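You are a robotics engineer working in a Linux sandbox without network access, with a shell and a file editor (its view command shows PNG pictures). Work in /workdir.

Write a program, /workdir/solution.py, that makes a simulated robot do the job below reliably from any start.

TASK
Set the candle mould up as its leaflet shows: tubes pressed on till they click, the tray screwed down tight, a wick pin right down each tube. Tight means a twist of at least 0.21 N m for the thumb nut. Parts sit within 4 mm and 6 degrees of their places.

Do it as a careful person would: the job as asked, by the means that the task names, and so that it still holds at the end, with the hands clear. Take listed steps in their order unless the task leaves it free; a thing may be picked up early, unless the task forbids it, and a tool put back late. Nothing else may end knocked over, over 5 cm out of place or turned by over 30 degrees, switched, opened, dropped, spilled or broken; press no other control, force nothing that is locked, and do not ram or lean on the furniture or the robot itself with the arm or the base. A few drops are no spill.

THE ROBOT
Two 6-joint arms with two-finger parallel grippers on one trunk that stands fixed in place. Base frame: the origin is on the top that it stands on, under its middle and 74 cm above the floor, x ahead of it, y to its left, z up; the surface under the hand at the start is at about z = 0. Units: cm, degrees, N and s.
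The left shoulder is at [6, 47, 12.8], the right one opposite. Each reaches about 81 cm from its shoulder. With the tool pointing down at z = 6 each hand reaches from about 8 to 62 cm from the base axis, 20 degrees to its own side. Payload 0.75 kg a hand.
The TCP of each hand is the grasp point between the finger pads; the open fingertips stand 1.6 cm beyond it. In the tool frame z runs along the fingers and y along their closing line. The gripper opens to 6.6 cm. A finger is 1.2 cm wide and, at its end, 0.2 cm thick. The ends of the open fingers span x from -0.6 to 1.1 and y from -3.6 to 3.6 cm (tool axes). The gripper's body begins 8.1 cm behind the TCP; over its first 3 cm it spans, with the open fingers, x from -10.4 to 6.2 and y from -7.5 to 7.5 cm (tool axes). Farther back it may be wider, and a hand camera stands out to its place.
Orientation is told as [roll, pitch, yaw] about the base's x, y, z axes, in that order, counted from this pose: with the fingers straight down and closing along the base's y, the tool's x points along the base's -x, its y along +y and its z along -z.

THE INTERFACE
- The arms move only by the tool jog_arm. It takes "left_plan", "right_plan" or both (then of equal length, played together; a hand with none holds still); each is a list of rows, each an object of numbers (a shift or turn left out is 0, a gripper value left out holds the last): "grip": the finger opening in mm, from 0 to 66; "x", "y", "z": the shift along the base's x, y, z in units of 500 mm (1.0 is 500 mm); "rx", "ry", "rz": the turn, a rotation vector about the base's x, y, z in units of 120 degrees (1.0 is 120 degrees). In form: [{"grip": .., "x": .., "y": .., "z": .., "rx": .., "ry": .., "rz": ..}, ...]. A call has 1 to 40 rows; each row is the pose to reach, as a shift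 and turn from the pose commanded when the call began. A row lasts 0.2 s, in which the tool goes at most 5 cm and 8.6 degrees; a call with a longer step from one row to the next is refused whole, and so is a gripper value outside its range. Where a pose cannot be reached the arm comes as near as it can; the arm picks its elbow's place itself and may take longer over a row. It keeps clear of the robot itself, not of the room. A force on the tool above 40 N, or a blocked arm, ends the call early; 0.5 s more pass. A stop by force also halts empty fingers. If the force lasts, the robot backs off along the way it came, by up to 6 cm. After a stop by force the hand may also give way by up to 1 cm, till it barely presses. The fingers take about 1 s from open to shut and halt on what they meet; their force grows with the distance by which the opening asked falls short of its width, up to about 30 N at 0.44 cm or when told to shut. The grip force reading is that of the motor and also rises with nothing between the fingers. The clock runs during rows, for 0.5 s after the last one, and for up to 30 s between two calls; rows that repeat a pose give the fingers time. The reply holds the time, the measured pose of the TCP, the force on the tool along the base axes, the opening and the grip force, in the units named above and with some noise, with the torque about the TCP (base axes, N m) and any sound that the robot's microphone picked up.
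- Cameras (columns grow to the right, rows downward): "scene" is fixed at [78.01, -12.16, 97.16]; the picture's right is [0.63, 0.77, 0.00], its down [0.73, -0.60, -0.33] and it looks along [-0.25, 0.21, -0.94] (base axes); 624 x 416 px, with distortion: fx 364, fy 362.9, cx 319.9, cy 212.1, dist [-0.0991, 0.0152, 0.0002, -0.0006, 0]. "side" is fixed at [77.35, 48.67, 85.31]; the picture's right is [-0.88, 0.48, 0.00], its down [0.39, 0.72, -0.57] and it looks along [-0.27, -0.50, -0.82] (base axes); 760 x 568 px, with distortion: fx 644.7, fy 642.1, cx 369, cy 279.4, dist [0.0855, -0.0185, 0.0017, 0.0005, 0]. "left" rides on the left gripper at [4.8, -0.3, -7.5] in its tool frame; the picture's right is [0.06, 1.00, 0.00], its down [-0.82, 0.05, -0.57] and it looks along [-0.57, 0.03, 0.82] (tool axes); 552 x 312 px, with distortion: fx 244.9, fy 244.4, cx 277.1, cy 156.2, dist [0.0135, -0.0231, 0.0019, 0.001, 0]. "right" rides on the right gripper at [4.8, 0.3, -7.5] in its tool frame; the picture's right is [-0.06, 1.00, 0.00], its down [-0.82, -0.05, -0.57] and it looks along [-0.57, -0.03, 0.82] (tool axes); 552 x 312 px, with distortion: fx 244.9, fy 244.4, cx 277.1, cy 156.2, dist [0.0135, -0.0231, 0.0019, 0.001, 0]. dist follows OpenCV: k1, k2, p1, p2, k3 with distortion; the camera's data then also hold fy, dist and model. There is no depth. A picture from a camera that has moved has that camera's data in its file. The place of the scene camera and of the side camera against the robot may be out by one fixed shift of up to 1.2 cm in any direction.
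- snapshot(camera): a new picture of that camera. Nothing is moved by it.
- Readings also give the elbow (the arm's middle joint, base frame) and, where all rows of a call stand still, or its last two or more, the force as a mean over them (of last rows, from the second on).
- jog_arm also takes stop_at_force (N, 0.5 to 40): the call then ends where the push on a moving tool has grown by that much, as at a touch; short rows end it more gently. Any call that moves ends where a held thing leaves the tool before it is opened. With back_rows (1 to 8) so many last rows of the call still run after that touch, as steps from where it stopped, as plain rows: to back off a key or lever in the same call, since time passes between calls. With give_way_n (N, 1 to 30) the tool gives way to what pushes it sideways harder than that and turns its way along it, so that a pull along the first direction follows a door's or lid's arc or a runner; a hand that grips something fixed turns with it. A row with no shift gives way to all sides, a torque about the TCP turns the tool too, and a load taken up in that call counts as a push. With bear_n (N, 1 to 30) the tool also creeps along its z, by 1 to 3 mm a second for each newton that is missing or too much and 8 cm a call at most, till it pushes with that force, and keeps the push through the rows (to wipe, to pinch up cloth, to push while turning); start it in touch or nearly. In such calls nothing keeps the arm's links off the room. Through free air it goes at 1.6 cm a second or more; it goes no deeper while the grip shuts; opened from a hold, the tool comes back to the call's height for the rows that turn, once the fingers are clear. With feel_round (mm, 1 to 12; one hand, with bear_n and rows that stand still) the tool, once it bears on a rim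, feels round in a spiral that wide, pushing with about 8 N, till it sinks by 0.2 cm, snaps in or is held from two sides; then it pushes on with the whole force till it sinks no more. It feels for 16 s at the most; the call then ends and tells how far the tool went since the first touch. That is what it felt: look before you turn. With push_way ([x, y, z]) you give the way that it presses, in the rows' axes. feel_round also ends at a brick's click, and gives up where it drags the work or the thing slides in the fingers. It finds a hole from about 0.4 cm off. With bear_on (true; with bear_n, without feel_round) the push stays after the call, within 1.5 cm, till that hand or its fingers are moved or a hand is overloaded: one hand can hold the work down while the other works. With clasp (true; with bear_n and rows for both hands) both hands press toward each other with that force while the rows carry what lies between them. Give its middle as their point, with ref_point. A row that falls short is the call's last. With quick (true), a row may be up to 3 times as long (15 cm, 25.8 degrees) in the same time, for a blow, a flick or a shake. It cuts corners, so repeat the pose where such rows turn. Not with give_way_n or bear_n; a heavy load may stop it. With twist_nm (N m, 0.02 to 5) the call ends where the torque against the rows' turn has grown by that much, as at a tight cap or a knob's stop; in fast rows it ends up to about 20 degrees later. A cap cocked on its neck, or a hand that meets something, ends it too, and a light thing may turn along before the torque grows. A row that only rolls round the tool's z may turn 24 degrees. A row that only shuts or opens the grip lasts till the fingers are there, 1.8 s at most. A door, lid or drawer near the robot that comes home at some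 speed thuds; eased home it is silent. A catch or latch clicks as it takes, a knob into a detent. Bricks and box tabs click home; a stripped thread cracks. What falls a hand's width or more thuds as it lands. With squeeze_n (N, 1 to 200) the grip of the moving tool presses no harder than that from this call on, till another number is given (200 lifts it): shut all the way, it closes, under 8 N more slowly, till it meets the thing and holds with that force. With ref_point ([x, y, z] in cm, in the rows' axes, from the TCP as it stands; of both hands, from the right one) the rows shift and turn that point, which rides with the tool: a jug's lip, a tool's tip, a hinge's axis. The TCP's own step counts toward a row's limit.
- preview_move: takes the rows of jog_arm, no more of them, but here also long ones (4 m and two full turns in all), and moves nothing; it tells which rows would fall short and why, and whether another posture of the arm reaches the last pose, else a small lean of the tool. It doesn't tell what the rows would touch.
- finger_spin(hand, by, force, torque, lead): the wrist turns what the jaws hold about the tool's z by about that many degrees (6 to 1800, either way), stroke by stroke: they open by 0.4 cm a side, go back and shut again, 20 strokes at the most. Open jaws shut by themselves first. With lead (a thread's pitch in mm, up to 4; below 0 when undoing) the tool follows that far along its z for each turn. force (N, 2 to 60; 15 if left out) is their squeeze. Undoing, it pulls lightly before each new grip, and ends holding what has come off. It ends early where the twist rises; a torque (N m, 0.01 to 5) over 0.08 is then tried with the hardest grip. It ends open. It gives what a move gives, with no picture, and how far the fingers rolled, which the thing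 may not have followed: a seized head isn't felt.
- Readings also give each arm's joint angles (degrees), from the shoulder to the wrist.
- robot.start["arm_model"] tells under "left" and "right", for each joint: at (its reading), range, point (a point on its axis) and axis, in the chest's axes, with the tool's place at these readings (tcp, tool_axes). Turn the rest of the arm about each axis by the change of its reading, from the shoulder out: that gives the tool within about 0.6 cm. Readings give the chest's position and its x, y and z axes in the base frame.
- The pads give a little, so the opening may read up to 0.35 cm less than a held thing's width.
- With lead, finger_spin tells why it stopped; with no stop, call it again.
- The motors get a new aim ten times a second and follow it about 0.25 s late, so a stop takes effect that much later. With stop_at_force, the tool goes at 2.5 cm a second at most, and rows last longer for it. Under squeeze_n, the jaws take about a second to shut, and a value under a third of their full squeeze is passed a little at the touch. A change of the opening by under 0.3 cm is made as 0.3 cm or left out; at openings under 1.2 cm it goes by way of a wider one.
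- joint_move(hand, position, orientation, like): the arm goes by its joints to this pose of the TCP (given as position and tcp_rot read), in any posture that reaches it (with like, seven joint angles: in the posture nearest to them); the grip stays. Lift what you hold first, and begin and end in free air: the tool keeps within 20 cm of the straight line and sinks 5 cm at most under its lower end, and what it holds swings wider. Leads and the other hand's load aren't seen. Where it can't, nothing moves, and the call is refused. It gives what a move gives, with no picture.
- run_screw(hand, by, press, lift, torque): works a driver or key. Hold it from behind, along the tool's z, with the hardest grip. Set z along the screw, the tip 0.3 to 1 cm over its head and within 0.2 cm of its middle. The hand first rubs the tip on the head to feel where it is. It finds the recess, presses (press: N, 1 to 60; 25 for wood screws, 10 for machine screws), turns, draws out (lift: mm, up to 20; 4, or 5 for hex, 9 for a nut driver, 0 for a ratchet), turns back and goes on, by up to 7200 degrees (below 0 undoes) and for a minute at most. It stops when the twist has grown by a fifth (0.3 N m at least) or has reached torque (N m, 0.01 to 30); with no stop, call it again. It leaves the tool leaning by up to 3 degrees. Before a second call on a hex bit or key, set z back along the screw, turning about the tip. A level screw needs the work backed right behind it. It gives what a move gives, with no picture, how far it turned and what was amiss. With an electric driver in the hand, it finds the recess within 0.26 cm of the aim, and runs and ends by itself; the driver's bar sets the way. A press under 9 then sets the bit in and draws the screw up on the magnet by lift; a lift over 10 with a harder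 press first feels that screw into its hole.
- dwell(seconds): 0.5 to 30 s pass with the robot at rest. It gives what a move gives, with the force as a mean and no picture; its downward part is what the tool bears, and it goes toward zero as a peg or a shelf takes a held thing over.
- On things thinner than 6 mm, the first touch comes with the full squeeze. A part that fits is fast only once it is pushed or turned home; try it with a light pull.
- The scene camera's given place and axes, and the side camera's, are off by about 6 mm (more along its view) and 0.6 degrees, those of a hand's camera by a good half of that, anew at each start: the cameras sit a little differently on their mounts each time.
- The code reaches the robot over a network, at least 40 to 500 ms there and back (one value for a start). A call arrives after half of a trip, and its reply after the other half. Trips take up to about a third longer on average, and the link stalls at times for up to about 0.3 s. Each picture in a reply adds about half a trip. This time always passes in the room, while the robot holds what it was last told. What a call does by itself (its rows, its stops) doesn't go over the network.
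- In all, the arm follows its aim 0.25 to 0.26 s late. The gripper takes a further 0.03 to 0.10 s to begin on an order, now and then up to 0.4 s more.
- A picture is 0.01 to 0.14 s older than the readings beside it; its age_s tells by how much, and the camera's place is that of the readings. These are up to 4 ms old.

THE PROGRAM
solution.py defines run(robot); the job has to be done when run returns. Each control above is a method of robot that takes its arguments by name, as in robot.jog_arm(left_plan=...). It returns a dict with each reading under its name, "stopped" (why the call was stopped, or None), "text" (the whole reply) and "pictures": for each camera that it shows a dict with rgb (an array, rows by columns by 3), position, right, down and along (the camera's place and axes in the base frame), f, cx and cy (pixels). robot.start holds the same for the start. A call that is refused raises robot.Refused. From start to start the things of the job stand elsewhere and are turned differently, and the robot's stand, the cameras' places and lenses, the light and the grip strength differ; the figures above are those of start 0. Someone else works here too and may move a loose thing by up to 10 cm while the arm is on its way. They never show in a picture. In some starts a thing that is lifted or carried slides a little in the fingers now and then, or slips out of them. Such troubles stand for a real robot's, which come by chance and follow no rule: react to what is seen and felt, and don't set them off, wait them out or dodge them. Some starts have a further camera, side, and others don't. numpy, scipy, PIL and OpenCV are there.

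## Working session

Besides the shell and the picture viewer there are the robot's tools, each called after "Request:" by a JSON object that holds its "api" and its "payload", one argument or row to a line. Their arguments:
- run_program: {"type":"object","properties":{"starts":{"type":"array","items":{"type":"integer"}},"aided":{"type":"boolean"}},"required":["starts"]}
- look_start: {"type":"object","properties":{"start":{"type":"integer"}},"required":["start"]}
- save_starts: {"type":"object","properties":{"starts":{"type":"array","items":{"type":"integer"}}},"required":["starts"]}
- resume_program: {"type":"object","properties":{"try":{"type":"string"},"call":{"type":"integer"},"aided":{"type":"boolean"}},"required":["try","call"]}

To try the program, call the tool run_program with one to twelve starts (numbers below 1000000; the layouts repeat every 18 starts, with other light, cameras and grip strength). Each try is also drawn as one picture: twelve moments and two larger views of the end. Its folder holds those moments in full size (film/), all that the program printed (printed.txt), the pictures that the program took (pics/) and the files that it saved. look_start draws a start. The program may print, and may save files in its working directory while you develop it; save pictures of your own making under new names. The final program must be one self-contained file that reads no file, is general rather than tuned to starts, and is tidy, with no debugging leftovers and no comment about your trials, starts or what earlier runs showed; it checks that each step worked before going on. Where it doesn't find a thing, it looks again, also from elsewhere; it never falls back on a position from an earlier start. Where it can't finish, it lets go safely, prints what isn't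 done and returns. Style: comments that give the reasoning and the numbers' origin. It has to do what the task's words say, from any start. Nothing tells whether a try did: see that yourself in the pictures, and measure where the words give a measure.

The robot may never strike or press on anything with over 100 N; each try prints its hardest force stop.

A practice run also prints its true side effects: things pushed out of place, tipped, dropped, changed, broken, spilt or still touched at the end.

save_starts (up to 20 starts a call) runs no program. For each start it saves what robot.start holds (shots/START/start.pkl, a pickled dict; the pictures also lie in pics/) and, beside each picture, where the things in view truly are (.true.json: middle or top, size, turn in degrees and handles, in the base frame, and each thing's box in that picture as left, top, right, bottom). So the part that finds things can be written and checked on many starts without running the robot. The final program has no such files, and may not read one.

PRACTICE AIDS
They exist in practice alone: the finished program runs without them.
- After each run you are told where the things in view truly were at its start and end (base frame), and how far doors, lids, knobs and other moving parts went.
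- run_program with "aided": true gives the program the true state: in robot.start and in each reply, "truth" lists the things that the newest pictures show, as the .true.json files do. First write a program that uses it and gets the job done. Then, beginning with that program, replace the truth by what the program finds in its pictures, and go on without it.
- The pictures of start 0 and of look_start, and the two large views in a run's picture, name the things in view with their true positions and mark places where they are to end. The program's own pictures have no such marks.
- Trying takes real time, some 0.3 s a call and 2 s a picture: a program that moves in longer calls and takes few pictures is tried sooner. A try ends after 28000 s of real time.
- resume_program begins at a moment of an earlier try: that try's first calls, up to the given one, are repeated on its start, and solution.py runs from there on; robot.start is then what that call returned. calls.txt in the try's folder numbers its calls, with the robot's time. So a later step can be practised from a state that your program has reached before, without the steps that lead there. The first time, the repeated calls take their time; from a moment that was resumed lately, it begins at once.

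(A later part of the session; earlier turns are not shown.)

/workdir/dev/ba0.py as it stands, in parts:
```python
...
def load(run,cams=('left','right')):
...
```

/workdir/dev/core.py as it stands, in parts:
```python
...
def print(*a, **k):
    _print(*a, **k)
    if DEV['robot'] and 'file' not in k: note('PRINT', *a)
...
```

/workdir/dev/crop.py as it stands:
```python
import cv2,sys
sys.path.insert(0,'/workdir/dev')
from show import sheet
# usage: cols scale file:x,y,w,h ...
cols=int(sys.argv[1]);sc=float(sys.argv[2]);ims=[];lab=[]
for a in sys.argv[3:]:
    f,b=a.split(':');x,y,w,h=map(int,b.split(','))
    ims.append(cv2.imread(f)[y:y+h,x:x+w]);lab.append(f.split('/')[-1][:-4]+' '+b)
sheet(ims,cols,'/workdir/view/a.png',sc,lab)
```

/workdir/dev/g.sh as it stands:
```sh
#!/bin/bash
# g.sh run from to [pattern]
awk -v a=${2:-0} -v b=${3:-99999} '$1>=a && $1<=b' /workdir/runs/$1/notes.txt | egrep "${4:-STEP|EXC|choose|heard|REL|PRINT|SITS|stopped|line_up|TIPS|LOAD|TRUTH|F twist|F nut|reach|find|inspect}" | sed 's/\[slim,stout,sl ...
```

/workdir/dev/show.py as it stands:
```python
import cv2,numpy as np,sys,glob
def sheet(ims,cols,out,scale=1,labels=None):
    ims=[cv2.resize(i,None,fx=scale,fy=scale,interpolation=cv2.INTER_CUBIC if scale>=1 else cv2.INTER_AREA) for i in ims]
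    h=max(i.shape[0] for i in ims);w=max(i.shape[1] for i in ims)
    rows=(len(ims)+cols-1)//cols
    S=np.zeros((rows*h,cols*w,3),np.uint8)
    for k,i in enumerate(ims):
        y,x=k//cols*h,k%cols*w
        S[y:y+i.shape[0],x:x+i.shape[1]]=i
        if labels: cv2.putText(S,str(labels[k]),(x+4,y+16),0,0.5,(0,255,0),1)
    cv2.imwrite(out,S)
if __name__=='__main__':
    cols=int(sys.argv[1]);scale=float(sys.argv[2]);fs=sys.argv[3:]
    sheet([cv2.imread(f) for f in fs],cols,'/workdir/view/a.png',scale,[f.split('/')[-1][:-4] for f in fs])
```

View /workdir/view/a.png

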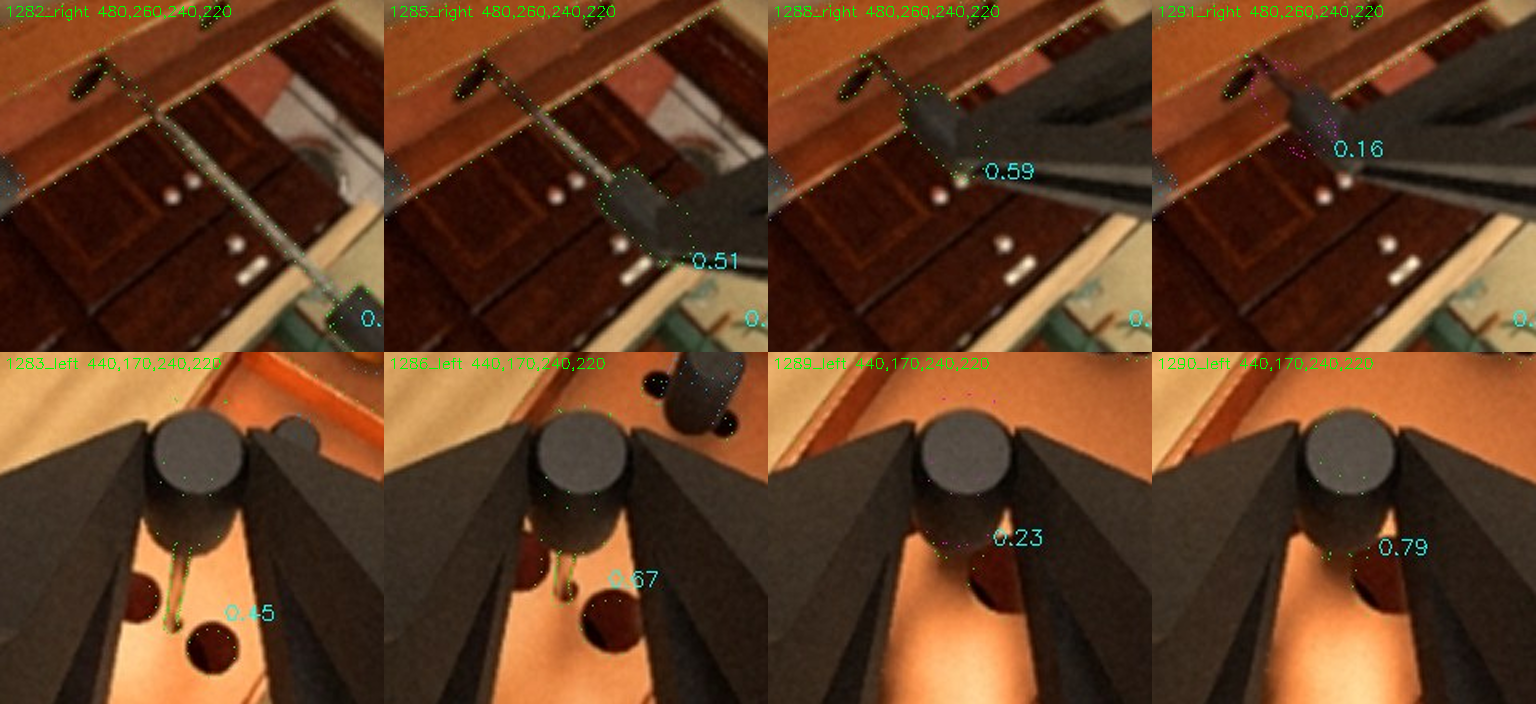

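```bash
cd /workdir; W=170 dev/g.sh 040_start44 173 330 'STEP|choose|REL|SITS|TIPS|LOAD|height|PRINT|take|bring|stop|grip'
```

```text
 173 REL slim [0.04 0.02 0.05] tilt [0.02 0.33]
 173 SITS True
 173 STEP not all tubes are on
 178 choose [@[7.9 0. 6.4]] True -> None (3.0s)
 178 choose -> None (3.6s)
 181 choose [@[7.9 0. 6.4]] True -> None (2.8s)
 181 choose -> None (3.5s)
 184 choose [@[7.9 0. 6.4]] True -> None (2.7s)
 184 choose -> None (3.3s)
 187 choose [@[7.9 0. 6.4]] True -> None (3.0s)
 187 choose -> None (3.8s)
 190 choose [@[7.9 0. 6.4]] True -> None (3.0s)
 190 choose -> None (3.7s)
 193 choose [@[7.9 0. 6.4]] True -> Plan(26.8 right slim take 2.7 [ 59.22 -33.18 3.41]/5 give 13.3 [25.63 23.94 5.65]/85) goal @[26. 25. 4.8] (2.7s)
 193 choose -> Plan(26.8 right slim take 2.7 [ 59.22 -33.18 3.41]/5 give 13.3 [25.63 23.94 5.65]/85) goal @[26. 25. 4.8] (3.4s)
 193 > take Plan(26.8 right slim take 2.7 [ 59.22 -33.18 3.41]/5 give 13.3 [25.63 23.94 5.65]/85) goal @[26. 25. 4.8]
 203 grip right 0 -> open 6.60 2.67 (1.6s)
 205 LOAD slim slid 1 moved [ 0.18 -0.01 -0.01] [ 0. -2.3 -0.02] open 2.67 t 458
 205 > bring right [26. 25. 4.75]/180
 205 PRINT Trouble: the tube can't be put in place as it is held
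 205 > bring right [ 61. -45. 4.75]/180
 208 LOAD slim slid 1 moved [ 0.06 0. -0. ] [ 0. -0.86 -0.03] open 2.67 t 466
 211 grip right 3.80 -> open 6.60 3.75 (1.5s)
 212 STEP not all tubes are on
 218 choose -> Plan(17.0 right slim take 0.6 [ 60.65 -44.61 7.58]/25 give 0.0 [ 46.05 -15.48 7.58]/25) goal @[ 46. -15. 4.8] (1.1s)
 218 > take Plan(17.0 right slim take 0.6 [ 60.65 -44.61 7.58]/25 give 0.0 [ 46.05 -15.48 7.58]/25) goal @[ 46. -15. 4.8]
 227 grip right 0 -> open 6.60 2.74 (1.5s)
 229 LOAD slim slid 1 moved [ 0.08 -0.02 -0. ] [0.11 0.14 0.05] open 2.74 t 510
 229 > bring right [ 46. -15. 4.75]/180
 233 LOAD slim slid 1 moved [ 0. 0. -0.] [-0.04 0.08 -0.02] open 2.74 t 521
 236 grip right 3.80 -> open 6.60 3.84 (1.3s)
 237 choose [@[7.9 0. 6.4]] True -> Plan(8.3 left slim take 6.5 [ 45.72 -13.88 7.66]/55 give 0.9 [53.67 8.51 9.34]/55) goal @[7.9 0. 6.4] (1.5s)
 237 choose -> Plan(8.3 left slim take 6.5 [ 45.72 -13.88 7.66]/55 give 0.9 [53.67 8.51 9.34]/55) goal @[7.9 0. 6.4] (2.5s)
 237 > take Plan(8.3 left slim take 6.5 [ 45.72 -13.88 7.66]/55 give 0.9 [53.67 8.51 9.34]/55) goal @[7.9 0. 6.4]
 245 grip left 0 -> open 2.67 3.84 (1.7s)
 247 LOAD slim slid 1 moved [ 0.09 -0. 0.01] [0.29 0.08 0.42] open 2.67 t 552
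 247 > bring left [54.78 8.2 6.43]/180
 255 LOAD slim slid 1 moved [-0.01 0.01 0.01] [-0.06 -0.15 -0.1 ] open 2.67 t 576
 259 LOAD slim slid 0.1 moved [0. 0. 0.02] [0. 0.12 0. ] open 2.67 t 582
 259 TIPS [-0.03 -0.07 1.5 ] tilt [0.13 0.3 ]
 262 LOAD slim slid 0.4 moved [ 0.03 0. -0.02] [-0.06 -0.8 -0.09] open 2.67 t 586
 262 TIPS [-0.21 0.01 1.13] tilt [ 0.6 -0.09]
 262 height slim @[7.9 0. 6.4] -> 1.13 (0.0s)
 268 LOAD slim slid 0.1 moved [ 0.02 -0.01 -0.02] [-0.03 -0. -0.04] open 2.67 t 595
 272 LOAD slim slid 0.1 moved [-0.02 -0. 0.01] [ 0.01 -0.04 0.01] open 2.67 t 600
 272 TIPS [-0.02 -0.05 1.41] tilt [0.09 0.13]
 275 LOAD slim slid 0.4 moved [ 0.01 0. -0.01] [-0.02 -0.67 -0.03] open 2.67 t 604
 275 TIPS [-0.31 -0.09 1.12] tilt [0.68 0.01]
 275 height slim @[7.9 0. 6.4] -> 1.12 (0.0s)
 281 LOAD slim slid 1 moved [-0. -0. -0.] [-0.01 -0.05 -0.02] open 2.67 t 611
 286 LOAD slim slid 0.1 moved [-0. 0. -0.] [ 0.02 -0.01 0.03] open 2.67 t 618
 286 TIPS [-0.01 -0.02 1.27] tilt [ 0.19 -0.19]
 289 LOAD slim slid 0.4 moved [0. 0. 0.] [-0. -0.46 -0.01] open 2.67 t 622
 289 TIPS [-0.17 -0.15 1.16] tilt [0.55 0.11]
 289 height slim @[7.9 0. 6.4] -> 1.16 (0.0s)
 295 LOAD slim slid 1 moved [ 0.01 -0. -0.01] [-0.03 0. -0.05] open 2.67 t 629
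 300 LOAD slim slid 0.1 moved [-0. 0. 0.] [-0.01 0.03 -0.01] open 2.67 t 636
 300 TIPS [ 0.04 -0.05 1.58] tilt [-0.07 0.04]
 303 LOAD slim slid 0.4 moved [ 0. 0. -0.01] [-0.02 -0.44 -0.03] open 2.67 t 640
 303 TIPS [-0.06 -0.06 1.17] tilt [0.23 0.16]
 303 height slim @[7.9 0. 6.4] -> 1.17 (0.0s)
 309 LOAD slim slid 1 moved [ 0.01 -0. -0. ] [-0.01 0.06 -0.01] open 2.67 t 646
 314 LOAD slim slid 0.1 moved [-0.01 0. -0.01] [ 0.01 -0.05 0.02] open 2.67 t 653
 314 TIPS [ 0.03 -0.05 1.32] tilt [ 0.24 -0.02]
 317 LOAD slim slid 0.4 moved [ 0.02 0. -0. ] [ 0.01 -0.93 0.01] open 2.67 t 657
 317 TIPS [-0.14 -0.17 1.14] tilt [ 0.28 -0.11]
 317 height slim @[7.9 0. 6.4] -> 1.14 (0.0s)
 318 PRINT Trouble: the tube doesn't go into its place
 319 > bring left [46. 10. 4.75]/180
 324 LOAD slim slid 1 moved [ 0.01 -0.02 -0.01] [-0.03 -0.07 -0.05] open 2.67 t 678
 327 grip left 3.80 -> open 3.75 6.60 (1.5s)
 328 STEP not all tubes are on
```

```bash
cd /workdir; W=260 dev/g.sh 040_start44 371 460 '.' | grep -v 'look s'
```

```text
 371 look left foot 0.51 tray 0.70 tubeB 0.79 slim 0.78
 371 REL slim [-0.1 0.1 -0.01] tilt [-0.05 -0. ]
 371 SITS True
 371 CHECKPOINT c0371 time 762 real 1040
 371 STEP the tray isn't on
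 371 > hunt [tray] [64.8 -1.5 -0. ] 
 375 travel right [27.2 28.1 69.7 54.2 44.4 83.7] -> None (3.7s)
 376 look right foot 0.84 tray 0.74 pinB 0.87
 376 find [tray] [ 47. 83. -19. 17.] -> ['[64.87 -1.47 -0. ]/180'] [' 0.71', ' 0.43', ' 0.41', ' 0.27'] (2.6s)
 376 choose [tray] [@[ 0. 0. 11.2]] True -> Plan(15.1 right tray take 8.4 [62.18 -9.12 2.28]/51 give 0.3 [52.15 -7.07 13.51]/50) goal @[ 0. 0. 11.2] (0.8s)
 376 choose [tray] -> Plan(15.1 right tray take 8.4 [62.18 -9.12 2.28]/51 give 0.3 [52.15 -7.07 13.51]/50) goal @[ 0. 0. 11.2] (1.1s)
 376 > take Plan(15.1 right tray take 8.4 [62.18 -9.12 2.28]/51 give 0.3 [52.15 -7.07 13.51]/50) goal @[ 0. 0. 11.2]
 379 travel right [ 17.6 53. 50.5 52.8 62.7 -100.9] -> None (13.2s)
 380 look right foot 0.72 tray 0.69 pinB 0.71
 380 inspect right tray -> tray (0.9s)
 382 look right foot 0.59 pinB 0.88 tray 0.65
 383 settle right [ 61.79 -11.83 4.48]/51 0.30 -> 0.12 (1.5s)
 384 settle right [62.03 -9.75 2.78]/51 0.15 -> 0.09 (0.0s)
 387 settle right [62.11 -9.13 2.28]/51 0.15 -> 0.33 (2.7s)
 388 grip right 0 -> open 3.75 0.18 (1.4s)
 390 look right foot 0.74 tray 0.90
 390 LOAD tray slid 1 moved [-0.12 0.03 -0.04] [-0.71 -1.54 0.37] open 0.18 t 806
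 390 > bring right [54.84 0.39 11.18]/180
 392 travel left [-10. -25. 90. 0. 80. 0.] -> None (6.4s)
 394 < jog_arm {} stopped in row 5 (right hand): the force on the tool passed its limit at 40 N (the readings are from after the stop); the commanded pose is now the measured one
 396 < jog_arm {} stopped in row 3 (right hand): the force on the tool passed its limit at 40 N (the readings are from after the stop); the commanded pose is now the measured one
 398 < jog_arm {} stopped in row 4 (right hand): the force on the tool passed its limit at 40 N (the readings are from after the stop); the commanded pose is now the measured one
 400 < jog_arm {} stopped in row 3 (right hand): the force on the tool passed its limit at 40 N (the readings are from after the stop); the commanded pose is now the measured one
 400 PRINT Trouble: the right arm was stopped on its way
 400 > recover
 400 > shed left
 400 > shed left
 400 > put_down right [64.87 -1.47 -0. ]/180
 400 > bring right [64.87 -1.47 -0. ]/180
 400 PRINT Trouble: the tray can't be put in place as it is held
 400 > put_down right [64.87 -1.47 -0. ]/180
 400 > bring right [64.87 -1.47 -0. ]/180
 400 PRINT Trouble: the tray can't be put in place as it is held
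 400 > shed right
 402 < jog_arm {} stopped in row 3 (right hand): the force on the tool passed its limit at 40 N (the readings are from after the stop); the commanded pose is now the measured one
 405 travel right [ -39.6 -4.2 135.6 33. 81.7 -146.7] -> None (13.8s)
 406 > let_go right
 407 grip right 1.20 -> open 6.55 1.20 (1.1s)
 408 > shed right
 408 CHECKPOINT c0408 time 845 real 1119
 408 STEP the tray isn't on
 408 > hunt [tray] [ 28.4 -42.5 1.5] 
 412 travel right [ 25.1 -44.2 128. -18.5 65.9 -150.8] -> None (4.5s)
 413 look right foot 0.63 tray 0.80 tubeB 0.89
 413 find [tray] [ 10. 46. -60. -24.] -> ['[ 28.47 -42.62 0. ]/180'] [' 0.71', ' 0.71', ' 0.39', ' 0.32'] (2.2s)
 413 choose [tray] -> Plan(6.2 right tray take 2.1 [ 25.92 -46.17 2.1 ]/50 give 2.0 [52.11 -3. 13.28]/50) goal @[ 0. 0. 11.2] (0.3s)
 413 > take Plan(6.2 right tray take 2.1 [ 25.92 -46.17 2.1 ]/50 give 2.0 [52.11 -3. 13.28]/50) goal @[ 0. 0. 11.2]
 415 travel right [ -43.5 6.1 133.1 33.3 82.3 -152.1] -> None (5.2s)
 416 look right foot 0.65 tray 0.52 tubeB 0.85 pinB 0.54
 416 inspect right tray -> tray (1.0s)
 418 look right tubeB 0.86 tray 0.72
 418 settle right [ 26.06 -48.41 4.35]/50 0.30 -> 0.10 (0.0s)
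 419 settle right [ 26.02 -46.34 2.61]/50 0.15 -> 0.12 (0.0s)
 421 settle right [ 26.01 -45.73 2.1 ]/50 0.15 -> 0.05 (1.1s)
 422 grip right 0 -> open 6.55 0.85 (1.5s)
 422 PRINT Trouble: the fingers closed to 0.8 cm on the tray
 422 > recover
 422 > shed left
 422 > shed left
 422 > shed right
 422 > shed right
 422 > let_go right
 423 grip right 1.20 -> open 6.55 1.24 (1.6s)
 424 CHECKPOINT c0424 time 878 real 1148
 424 STEP the tray isn't on
 424 > hunt [tray] [ 28.5 -42.2 0. ] 
 428 travel right [ 26.4 -43.8 128. -19.2 65.9 -149.3] -> None (4.1s)
 429 look right foot 0.55 tray 0.86 tubeB 0.70
 429 find [tray] [ 11. 47. -60. -24.] -> ['[ 28.33 -42.36 0. ]/180'] [' 0.68', ' 0.68', ' 0.40', ' 0.34'] (2.6s)
 429 choose [tray] -> Plan(6.2 right tray take 2.1 [ 25.77 -45.9 2.1 ]/50 give 2.0 [52.11 -3.03 13.28]/50) goal @[ 0. 0. 11.2] (0.3s)
 429 > take Plan(6.2 right tray take 2.1 [ 25.77 -45.9 2.1 ]/50 give 2.0 [52.11 -3.03 13.28]/50) goal @[ 0. 0. 11.2]
 431 travel right [ -43.4 5.7 133.8 33.6 81.9 -152.1] -> None (5.2s)
 432 look right foot 0.48 tray 0.65 tubeB 0.86 pinB 0.58
 432 inspect right tray -> tray (0.8s)
 434 look right tubeB 0.95 tray 0.79
 434 settle right [ 25.91 -48.51 4.35]/50 0.30 -> 0.12 (0.0s)
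 435 settle right [ 25.88 -46.44 2.61]/50 0.15 -> 0.11 (0.0s)
 436 settle right [ 25.87 -45.83 2.1 ]/50 0.15 -> 0.07 (0.0s)
 437 grip right 0 -> open 6.55 0.85 (1.6s)
 437 PRINT Trouble: the fingers closed to 0.8 cm on the tray
 437 > recover
 437 > shed left
 437 > shed left
 437 > shed right
 437 > shed right
 437 > let_go right
 438 grip right 1.20 -> open 6.55 1.24 (1.6s)
 439 CHECKPOINT c0439 time 910 real 1174
 439 STEP the tray isn't on
 439 > hunt [tray] [ 28.4 -42.3 0. ] 
 443 travel right [ 26.2 -44.1 128.1 -19.1 66. -149.6] -> None (4.0s)
 444 look right foot 0.83 tray 0.84 tubeB 0.81
 444 find [tray] [ 10. 46. -60. -24.] -> ['[ 28.23 -42.43 0. ]/180'] [' 0.71', ' 0.71', ' 0.39', ' 0.35'] (2.5s)
 444 choose [tray] -> Plan(6.3 right tray take 1.4 [ 25.67 -50.26 1.81]/40 give 0.7 [52.08 -7.34 12.98]/40) goal @[ 0. 0. 11.2] (0.3s)
 444 > take Plan(6.3 right tray take 1.4 [ 25.67 -50.26 1.81]/40 give 0.7 [52.08 -7.34 12.98]/40) goal @[ 0. 0. 11.2]
 448 travel right [-45.3 1.8 131. 27.1 79.5 31.4] -> None (8.7s)
 449 look right tray 0.85
 449 inspect right tray -> tray (0.7s)
 451 look right tray 0.87
 451 settle right [ 25.61 -52.51 4.49]/40 0.30 -> 0.12 (0.0s)
 452 settle right [ 25.59 -50.78 2.42]/40 0.15 -> 0.05 (0.0s)
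 453 settle right [ 25.59 -50.26 1.81]/40 0.15 -> 0.12 (0.0s)
 454 grip right 0 -> open 6.55 0.21 (1.0s)
 456 look right tray 0.85
 456 LOAD tray slid 1 moved [-0.22 -0.07 0.04] [-0.01 4.73 0.48] open 0.18 t 945
 456 > bring right [54.75 0.45 11.18]/180
 459 travel right [ 31.3 43.6 36. 29.6 81.4 121.6] -> None (8.4s)
 459 > watch right .. [[52.16 -7.26 13.14]/35,[ 52.13 -11.28 18.87]/35] right
```

```bash
cd /workdir/runs/040_start44/o; ls | awk -F_ '$1>=253 && $1<=263 || $1>=413 && $1<=436' | tr '\n' ' '; python3 /workdir/dev/show.py 2 0.7 0258_right.jpg 0259_left.jpg 0261_right.jpg 0262_left.jpg; cd ..; python3 - <<'E'
import pickle,numpy as np,sys
sys.path.insert(0,'/workdir/dev')
L=pickle.load(open('log.pkl','rb'))
for e in L[1:]:
    n,k,r,aims,c=e
    if 386<=c<=406 or 420<=c<=423:
        if n!='snapshot': print(c,n,len(k.get('right_plan',[])),r['right_position'],np.array(r['right_joint angles'])[[0,1,3,4,5,6]],r['right_contact_force'],r['right_opening'],str(r['stopped'])[:30])
E
```

```text
0253_right.jpg 0254_right.jpg 0255_left.jpg 0258_right.jpg 0259_left.jpg 0261_right.jpg 0262_left.jpg 0413_right.jpg 0416_right.jpg 0418_right.jpg 0425_scene.jpg 0426_side.jpg 0429_right.jpg 0432_right.jpg 0434_right.jpg 386 jog_arm 4 [62.91, -9.23, 3.22] [ 21.7  63.5  37.9  54.8  59.7 -95.5] [24.7, 9.2, -2.9] 1.79 None
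387 jog_arm 4 [62.85, -9.25, 3.11] [ 21.6  63.4  38.4  55.5  59.6 -95.9] [-13.9, -4.7, -2.5] 1.79 None
388 jog_arm 1 [62.87, -9.24, 3.22] [ 21.5  63.4  38.3  55.7  59.7 -95.9] [-5.1, -2.0, -1.0] 0.18 None
389 jog_arm 9 [62.64, -9.22, 6.08] [ 21.6  61.6  36.   53.1  62.9 -91.5] [30.3, 11.6, -4.0] 0.18 None
391 joint_move 0 [62.64, -9.22, 6.12] [ 21.6  61.5  36.1  53.1  62.8 -91.5] [5.3, 2.1, -4.3] 0.18 None
392 jog_arm 0 [62.67, -9.23, 6.26] [ 21.6  61.4  36.   53.1  62.8 -91.5] [6.3, 2.2, -4.3] 0.18 None
393 joint_move 0 [62.65, -9.31, 6.18] [ 21.6  61.4  36.1  52.9  62.9 -91.6] [-7.3, -1.9, -2.6] 0.18 None
394 jog_arm 14 [61.45, -9.02, 10.6] [ 22.2  59.6  30.4  49.3  70.1 -81.4] [-28.0, -13.0, -3.4] 0.18 stopped in row 5 (right hand):
395 joint_move 0 [61.51, -9.06, 10.64] [ 22.1  59.7  30.2  49.2  70.1 -81.5] [17.0, 7.5, 0.1] 0.18 None
396 jog_arm 11 [60.9, -9.62, 10.61] [ 21.9  58.2  32.5  48.5  71.3 -80.4] [-31.5, -13.1, -3.2] 0.18 stopped in row 3 (right hand):
397 joint_move 0 [60.99, -9.56, 10.78] [ 21.9  58.4  31.9  48.5  71.3 -80.4] [5.9, 2.9, -0.5] 0.18 None
398 jog_arm 15 [60.27, -10.58, 10.8] [ 21.3  58.   31.6  47.4  75.2 -76.9] [14.3, 5.7, 2.8] 0.18 stopped in row 4 (right hand):
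399 joint_move 0 [60.2, -10.52, 10.71] [ 21.4  58.   31.7  47.4  75.2 -77. ] [-11.9, -3.3, -3.7] 0.18 None
400 jog_arm 28 [60.32, -10.95, 11.2] [ 21.3  56.3  33.7  46.2  74.2 -76.2] [-10.5, -4.3, 0.1] 0.18 stopped in row 3 (right hand):
401 joint_move 0 [60.29, -10.96, 11.17] [ 21.3  56.4  33.5  46.2  74.4 -76. ] [-17.9, -7.0, -4.4] 0.18 None
402 jog_arm 25 [59.79, -12.02, 11.9] [ 20.7  54.9  34.2  44.9  77.  -73.2] [-27.7, -11.1, -4.7] 0.18 stopped in row 3 (right hand):
403 joint_move 0 [59.83, -11.96, 11.96] [ 20.7  55.   34.   44.9  77.  -73.4] [12.3, 4.7, 0.7] 0.18 None
404 jog_arm 17 [42.97, -51.78, 34.27] [-24.3   5.5  67.4  35.1 109.4 -95.3] [19.2, -7.2, 8.7] 0.18 None
405 jog_arm 18 [27.27, -49.58, 9.39] [ -40.8   -4.5  136.3   37.3   81.  -147.3] [-4.4, 5.1, -4.6] 0.18 None
406 jog_arm 12 [27.48, -49.59, 4.48] [ -40.5    4.1  139.1   39.    71.7 -153.6] [3.1, -3.5, -2.2] 0.18 None
420 jog_arm 5 [27.51, -45.3, 2.49] [ -34.4    9.3  143.    46.7   68.5 -156.1] [-5.3, 5.1, 1.2] 1.77 None
421 jog_arm 4 [27.59, -45.44, 2.38] [ -34.4    9.3  143.    46.7   68.  -156.1] [5.2, -3.6, -0.8] 1.77 None
422 jog_arm 1 [27.59, -45.43, 2.38] [ -34.4    9.3  143.    46.8   68.  -156.1] [0.3, -1.1, -0.5] 0.85 None
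423 jog_arm 1 [27.58, -45.42, 2.38] [ -34.4    9.3  143.    46.8   68.  -156.1] [2.8, -1.8, -3.0] 1.24 None
```

View /workdir/view/a.png

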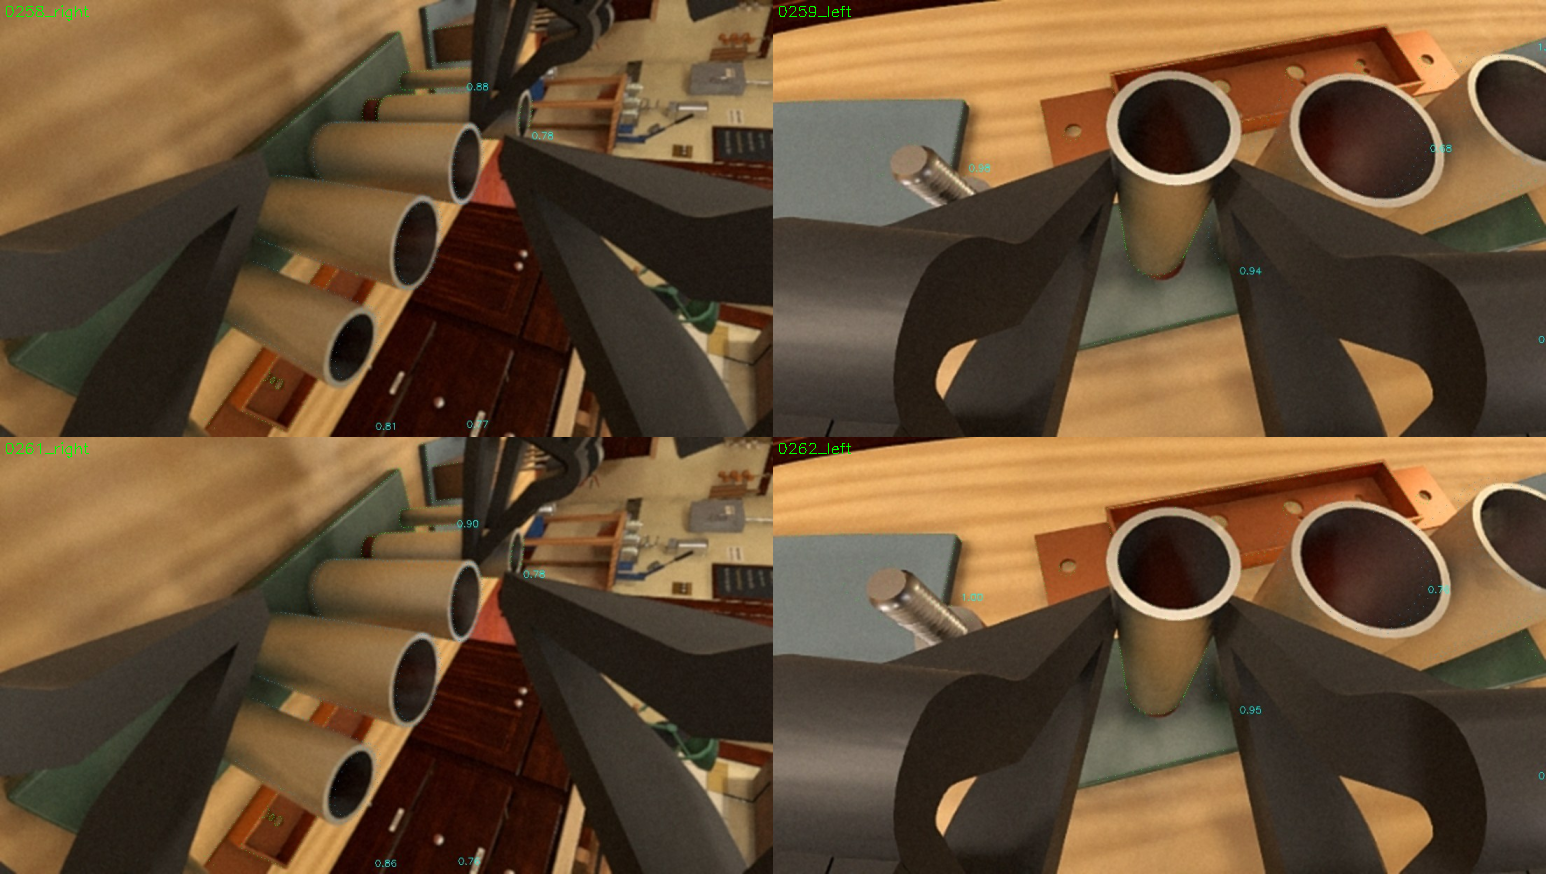

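```bash
cd /workdir/runs/040_start44/o; python3 /workdir/dev/crop.py 3 2.6 0258_right.jpg:480,80,190,140 0261_right.jpg:480,80,190,140 0261_right.jpg:620,80,190,140 0259_left.jpg:460,300,190,140 0262_left.jpg:460,300,190,140 0262_left.jpg:660,200,190,140; cd /workdir; W=150 dev/g.sh 040_start44 328 371 'choose|TIPS|push|heard'; grep -h 'height s' runs/040_*/notes.txt | awk '{print $(NF-1)}' | sort -n | tr '\n' ' '
```

```text
 333 choose -> Plan(3.1 left slim take 0.6 [46.12 10.05 7.83]/35 give 1.6 [54.97 8.44 9.51]/35) goal @[7.9 0. 6.4] (0.4s)
 358 TIPS [0.04 0.05 1.23] tilt [-0.27 -0.29]
 361 TIPS [-0.02 0.1 0.22] tilt [-0.68 -0.27]
 362 push 4 F [-15.3 7.5 1.8] d [-0.03 0.02 -0.14] q-q* [ 0.02 0.19 -0.14 -0.1 0.16 -0.08] extra [ 0. -0. 0. -0. -0. -0.]
 363 push 7 F [ 1.1 -0.7 10.7] d [-0.02 0.02 -0.16] q-q* [ 0.02 0.12 -0.25 -0.14 0.26 0.04] extra [-0.01 -0.09 0.21 0.08 -0.22 -0.03]
 364 push 10 F [ 7.7 -5. 15.1] d [-0.01 0.03 -0.17] q-q* [ 0.02 0.1 -0.23 -0.15 0.26 0.05] extra [-0.02 -0.16 0.38 0.17 -0.4 -0.07]
 365 push 13 F [ 19.2 -11.3 20.1] d [-0.01 0.03 -0.18] q-q* [ 0.03 -0.04 0.05 -0.16 -0.01 0.08] extra [-0.03 -0.22 0.52 0.26 -0.56 -0.1 ]
 366 < jog_arm {} heard: snap
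 366 push 16 F [ 1.6 -3.2 14.3] d [-0.03 0.05 -0.23] q-q* [ 0.05 -0.03 0.04 -0.27 0.07 -0.03] extra [-0.05 -0.19 0.5 0.36 -0.56 -0.15]
 367 push 0 F [ 6.6 -3.3 -0.4] d [-0.03 0.08 -0.28] q-q* [ 0.06 -0.01 -0.01 -0.38 0.15 0.03] extra [-0. -0. 0. 0. -0. -0.]
0.12 0.12 0.13 0.16 0.18 0.19 0.22 0.22 0.23 0.25 0.28 0.29 0.29 0.30 0.32 0.32 0.33 0.34 0.36 0.37 0.40 0.47 0.47 0.48 0.66 1.01 1.12 1.13 1.14 1.16 1.17 
```

View /workdir/view/a.png

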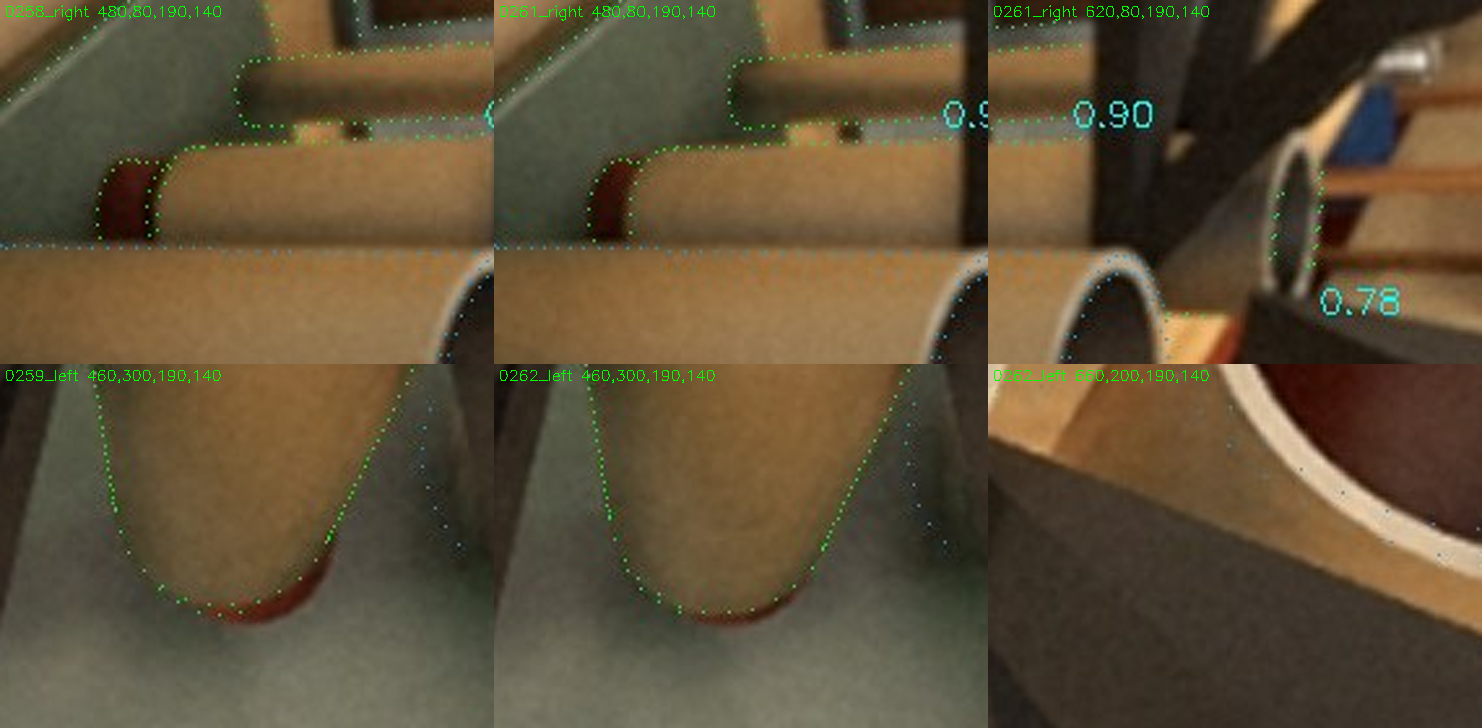

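```bash
cd /workdir/runs/040_start44/o; python3 /workdir/dev/show.py 2 0.7 0416_right.jpg 0418_right.jpg 0449_right.jpg 0451_right.jpg; cd /workdir; grep -h 'choose \[tray\] ->' runs/0{37,38,40}_*/notes.txt | cut -c1-140; grep -h -A0 'closed to' runs/0{37,38,40}_*/notes.txt
```

```text
 641 PRINT Trouble: the fingers closed to 3.5 cm on the nut
--
 422 PRINT Trouble: the fingers closed to 0.8 cm on the tray
--
 437 PRINT Trouble: the fingers closed to 0.8 cm on the tray
```

View /workdir/view/a.png

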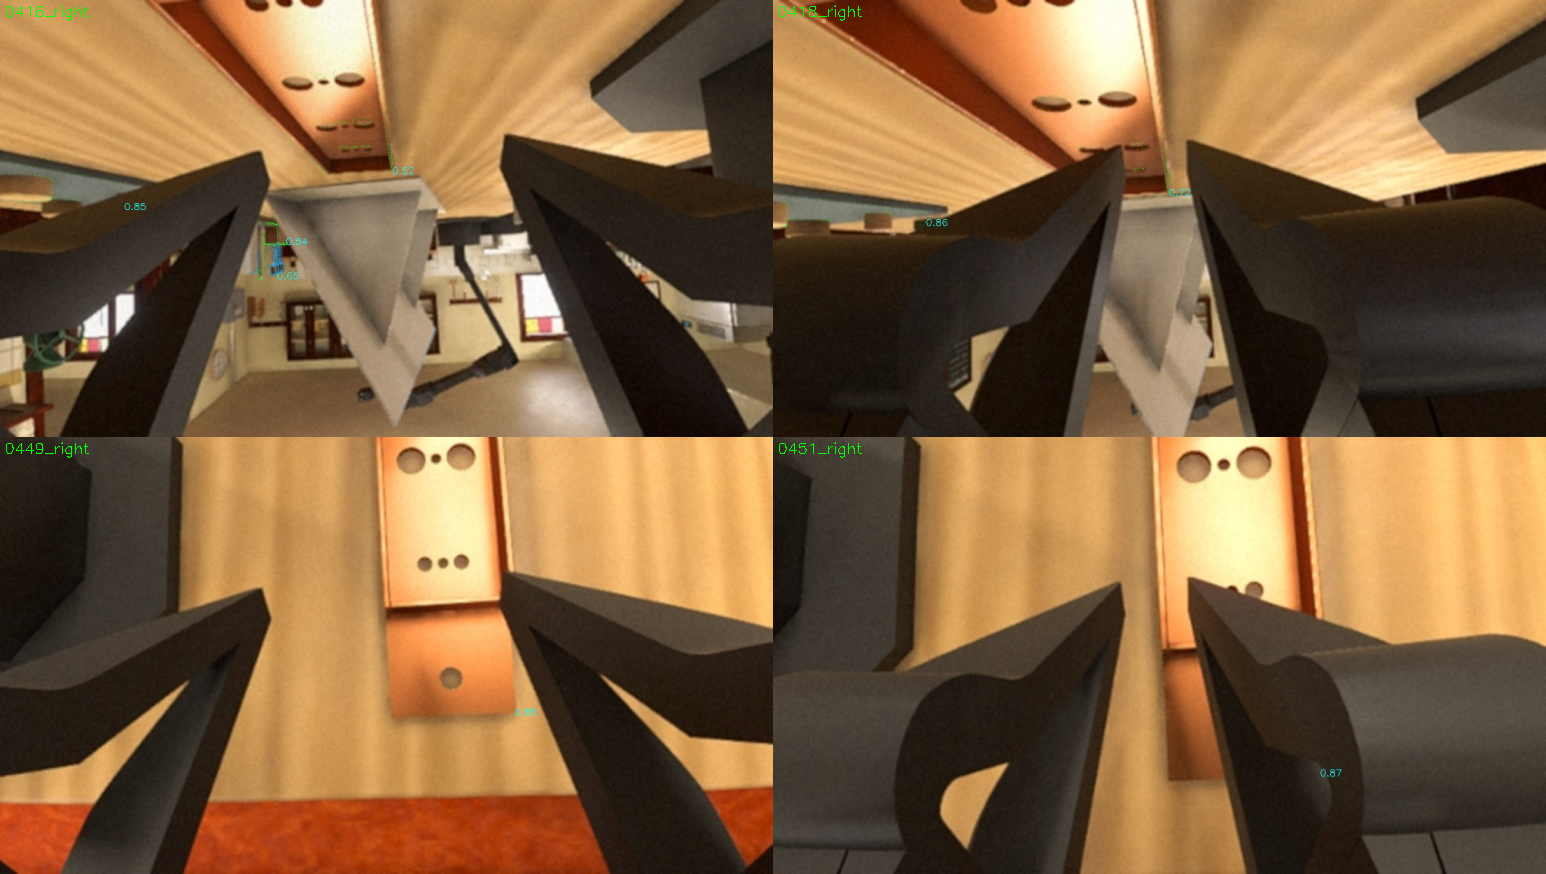

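```bash
cd /workdir; W=190 dev/g.sh 040_start46 588 975 'STEP|choose.*-> P|REL|SITS|TIPS|LOAD|PRINT|take|bring|stop|grip|put_down|shed r|shed l|feel' | grep -v 'True ->'
```

```text
 588 STEP not both nuts are on
 594 choose [nut,nut,nut] -> Plan(21.3 left nut take 5.1 [62.99 20.35 2.18]/26 give 5.4 [44.32 -1.68 13.51]/30) goal @[44.5 -1.8 12.2] (3.4s)
 594 > take Plan(21.3 left nut take 5.1 [62.99 20.35 2.18]/26 give 5.4 [44.32 -1.68 13.51]/30) goal @[44.5 -1.8 12.2]
 604 choose [nut,nut,nut] -> Plan(19.4 left nut take 3.2 [62.93 20.28 2.11]/26 give 5.5 [44.33 -1.63 13.51]/30) goal @[44.5 -1.8 12.2] (3.3s)
 604 > take Plan(19.4 left nut take 3.2 [62.93 20.28 2.11]/26 give 5.5 [44.33 -1.63 13.51]/30) goal @[44.5 -1.8 12.2]
 614 choose [nut,nut,nut] -> Plan(20.4 left nut take 2.8 [62.63 20.07 2.45]/36 give 3.1 [44.47 3.7 13.49]/20) goal @[44.5 3.7 12.2] (6.5s)
 614 > take Plan(20.4 left nut take 2.8 [62.63 20.07 2.45]/36 give 3.1 [44.47 3.7 13.49]/20) goal @[44.5 3.7 12.2]
 617 choose [nut,nut,nut] -> Plan(21.0 left nut take 8.2 [62.77 20.66 2.02]/47 give 10.0 [ 44.1 -12.64 14.21]/50) goal @[-13.1 0. 13. ] (9.4s)
 617 > take Plan(21.0 left nut take 8.2 [62.77 20.66 2.02]/47 give 10.0 [ 44.1 -12.64 14.21]/50) goal @[-13.1 0. 13. ]
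 626 choose [nut,nut,nut] -> Plan(24.8 left nut take 8.5 [62.91 20.44 2.15]/26 give 5.5 [44.34 -1.57 13.52]/30) goal @[44.5 -1.7 12.2] (10.2s)
 626 > take Plan(24.8 left nut take 8.5 [62.91 20.44 2.15]/26 give 5.5 [44.34 -1.57 13.52]/30) goal @[44.5 -1.7 12.2]
 639 grip left 0 -> open 2.86 6.60 (2.0s)
 642 LOAD nut slid 1 moved [-3.35 0.1 2.75] [ 0.39 24.71 -0.26] open 2.86 t 1295
 642 > put_down left [44.48 -1.71 12.21]/180
 642 > bring left [44.48 -1.71 12.21]/180
 642 PRINT Trouble: the nut can't be put in place as it is held
 642 > put_down left [62.96 20.28 0.84]/173
 642 > bring left [62.96 20.28 0.84]/173
 642 PRINT Trouble: the nut can't be put in place as it is held
 642 > put_down left [62.96 20.28 0.84]/173
 642 > bring left [62.96 20.28 0.84]/173
 642 PRINT Trouble: the nut can't be put in place as it is held
 642 > shed left
 646 grip left 4.00 -> open 3.96 6.60 (2.0s)
 647 > shed left
 647 > shed right
 647 > shed right
 647 STEP not both nuts are on
 652 choose [nut,nut,nut] -> Plan(12.7 left nut take 1.1 [29.55 34.29 3.1 ]/33 give 7.6 [ 44.01 -12.52 14.06]/60) goal @[-13.1 0. 13. ] (20.4s)
 652 > take Plan(12.7 left nut take 1.1 [29.55 34.29 3.1 ]/33 give 7.6 [ 44.01 -12.52 14.06]/60) goal @[-13.1 0. 13. ]
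 662 choose [nut,nut,nut] -> Plan(14.9 left nut take 3.2 [25.16 35.8 1.96]/59 give 7.7 [ 43.99 -12.54 14.06]/60) goal @[-13.1 0. 13. ] (19.0s)
 662 > take Plan(14.9 left nut take 3.2 [25.16 35.8 1.96]/59 give 7.7 [ 43.99 -12.54 14.06]/60) goal @[-13.1 0. 13. ]
 671 grip left 0 -> open 2.86 6.60 (1.4s)
 673 LOAD nut slid 1 moved [ 0.02 -0.05 -0.11] [-0.05 -0.23 0.08] open 2.86 t 1401
 673 > bring left [ 44.27 -13.06 13.03]/180
 686 LOAD nut slid 1 moved [-1.57 0.03 2.68] [ 0.15 -0.02 -0.25] open 2.84 t 1423
 693 LOAD nut slid 0.1 moved [-0.04 -0. 0.05] [ 0.45 -0.03 -0.76] open 2.84 t 1430
 699 LOAD nut slid 0.1 moved [ 0.04 -0.02 -0.05] [-0.35 0.06 0.6 ] open 2.84 t 1436
 699 TIPS [ 0.02 -0.01 1.15] tilt [-0.74 0.96]
 706 LOAD nut slid 0.1 moved [-0.03 0. 0.07] [-0.09 -0.02 0.15] open 2.84 t 1443
 716 LOAD nut slid 0.1 moved [ 0.02 0.01 -0.03] [ 0.13 -0. -0.23] open 2.84 t 1454
 716 TIPS [0.01 0.05 1.12] tilt [-0.78 -0.25]
 721 LOAD nut slid 0.4 moved [ 0.01 -0.01 -0.04] [-0.05 0.02 0.08] open 2.84 t 1459
 721 TIPS [-0.07 0.17 0.64] tilt [-1.15 -0.51]
 722 < jog_arm {'bear_n': 3, 'feel_round': 3, 'push_way': [0, 0, -1]} the left tool went since the first touch: [0.17, -0.34, -0.18]
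 726 LOAD nut slid 0.4 moved [-0.2 0.04 -0.17] [-0.35 -1.59 0.56] open 2.82 t 1479
 726 TIPS [-0.45 -0.29 0.96] tilt [1.98 2.25]
 735 LOAD nut slid 1 moved [-0.16 0.51 0.3 ] [ 1.04 -0.28 -1.39] open 2.82 t 1491
 744 LOAD nut slid 0.1 moved [ 0.07 0. -0.14] [-0.82 0.02 1.3 ] open 2.82 t 1501
 753 LOAD nut slid 0.1 moved [ 0.22 0. -0.43] [-1.55 0.02 2.47] open 2.82 t 1510
 761 LOAD nut slid 0.1 moved [-0.2 -0.01 0.41] [ 1.98 -0.09 -3.17] open 2.82 t 1519
 770 LOAD nut slid 0.1 moved [ 0.14 -0.01 -0.27] [-1.12 -0.09 1.78] open 2.82 t 1528
 779 LOAD nut slid 0.1 moved [-0.13 0.01 -0.01] [ 0.64 2.78 -1.06] open 2.82 t 1538
 779 TIPS [0.07 0.07 0.97] tilt [-1.26 -1.84]
 784 LOAD nut slid 0.4 moved [-0.2 0.03 -0.07] [ 0.78 5.41 -1.45] open 2.82 t 1542
 784 TIPS [0.13 0.11 0.57] tilt [-6.26 -4.94]
 785 < jog_arm {'bear_n': 3, 'feel_round': 3, 'push_way': [0, 0, -1]} the left tool went since the first touch: [0.15, -0.53, -0.51] | stopped in row 3 (left hand): it sank and bears again, 
 789 LOAD nut slid 0.4 moved [-0.28 -0. -0.48] [ 2.05 -2.33 -4.36] open 2.82 t 1557
 789 TIPS [-0.27 -0.1 0.7 ] tilt [-1.26 -7.98]
 797 LOAD nut slid 1 moved [-0.7 -0.08 1.09] [-1.45 -1.66 2.5 ] open 2.82 t 1566
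 808 LOAD nut slid 0.1 moved [ 0.04 -0. -0.15] [-0.62 1. 1.29] open 2.82 t 1579
 817 LOAD nut slid 0.1 moved [ 0.17 0.03 -0.21] [ 0.19 -0.31 -0.39] open 2.82 t 1589
 826 LOAD nut slid 0.1 moved [-0.42 -0.02 0.18] [ 0.59 5.13 -0.66] open 2.82 t 1599
 836 LOAD nut slid 0.1 moved [ 0.59 0.27 -0.46] [-1.26 -5.06 2.25] open 2.82 t 1613
 846 LOAD nut slid 0.1 moved [-0.12 -0.02 0.24] [ 0.33 -0.25 -0.65] open 2.82 t 1626
 846 TIPS [-0.27 -0.05 1.39] tilt [-0.26 0.41]
 851 LOAD nut slid 0.4 moved [ 0.01 -0.19 -0.01] [-0.3 -0.04 0.57] open 2.82 t 1630
 851 TIPS [-0.38 0.07 1.36] tilt [-0.58 1.18]
 852 < jog_arm {'bear_n': 3, 'feel_round': 3, 'push_way': [0, 0, -1]} the left tool went since the first touch: [-0.18, -0.12, -0.26]
 856 LOAD nut slid 0.4 moved [ 1.1 -0.08 -3.52] [-0.37 25.6 1.64] open 2.82 t 1650
 856 TIPS [3.23 2.16 0.09] tilt [-23.09 -6.36]
 864 LOAD nut slid 1 moved [-0.37 -0.28 1.37] [ 0.01 -16.4 2. ] open 2.82 t 1659
 872 LOAD nut slid 0.1 moved [ 0.17 0.06 -0.24] [ 0.48 -1.86 -1.13] open 2.82 t 1669
 880 LOAD nut slid 0.1 moved [-0.1 0.1 0.17] [ 0.65 -0.33 -1.72] open 2.82 t 1678
 888 LOAD nut slid 0.1 moved [-3.01 -0.34 2.11] [-0.72 -3.2 1.89] open 2.82 t 1686
 898 LOAD nut slid 0.1 moved [ 1.55 -0.12 -0.89] [-0.01 -3.12 0.27] open 2.82 t 1698
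 904 PRINT Trouble: something holds the nut back
 905 > put_down left [25.11 35.2 0.91]/177
 905 > bring left [25.11 35.2 0.91]/177
 905 PRINT Trouble: the nut can't be put in place as it is held
 905 > put_down left [25.11 35.2 0.91]/177
 905 > bring left [25.11 35.2 0.91]/177
 905 PRINT Trouble: the nut can't be put in place as it is held
 905 > shed left
 910 grip left 4.00 -> open 4.03 6.60 (1.3s)
 911 > shed left
 911 > shed right
 911 > shed right
 911 STEP not both nuts are on
 917 choose [nut,nut,nut] -> Plan(14.4 left nut take 3.4 [54.98 46.33 1.87]/59 give 7.1 [ 44.1 -12.39 14.07]/60) goal @[-13.1 0. 13. ] (19.6s)
 917 > take Plan(14.4 left nut take 3.4 [54.98 46.33 1.87]/59 give 7.1 [ 44.1 -12.39 14.07]/60) goal @[-13.1 0. 13. ]
 925 grip left 0 -> open 2.88 6.60 (1.1s)
 927 LOAD nut slid 1 moved [-0.36 0.02 -0.47] [-0.16 -3.64 0.27] open 2.88 t 1780
 927 > bring left [ 44.26 -12.99 13.04]/180
 937 LOAD nut slid 1 moved [ 0.38 -0.02 0.4 ] [ 0.31 2.74 -0.51] open 2.88 t 1801
 945 LOAD nut slid 0.1 moved [ 0. 0.02 -0. ] [-0.04 0.24 0.07] open 2.88 t 1812
 945 TIPS [0.04 0.01 1.27] tilt [-0.39 0.37]
 948 LOAD nut slid 0.4 moved [ 0.01 0. -0.02] [-0.07 0.06 0.11] open 2.88 t 1815
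 948 TIPS [0.05 0.03 0.97] tilt [-0.79 0.42]
 954 LOAD nut slid 0.1 moved [ 0.02 -0.01 -0.02] [ 0.01 0.37 -0.01] open 2.88 t 1824
 962 LOAD nut slid 0.1 moved [-0.01 -0. 0. ] [ 0.02 0.07 -0.04] open 2.88 t 1834
 968 LOAD nut slid 0.1 moved [-0. -0. 0.] [ 0.03 0.02 -0.06] open 2.88 t 1841
 968 TIPS [-0.01 0.06 1.19] tilt [-0.21 -0.08]
 971 LOAD nut slid 0.4 moved [-0.04 -0.01 0.03] [-0.04 -0. 0.07] open 2.88 t 1844
 971 TIPS [-0.07 0.04 0.37] tilt [-0.87 -0.33]
 972 grip left 4.00 -> open 3.98 6.60 (2.5s)
 975 REL nut [-0.22 0.05 0.06] tilt [0.25 0.09]
 975 SITS True
 975 STEP a nut isn't tight
```

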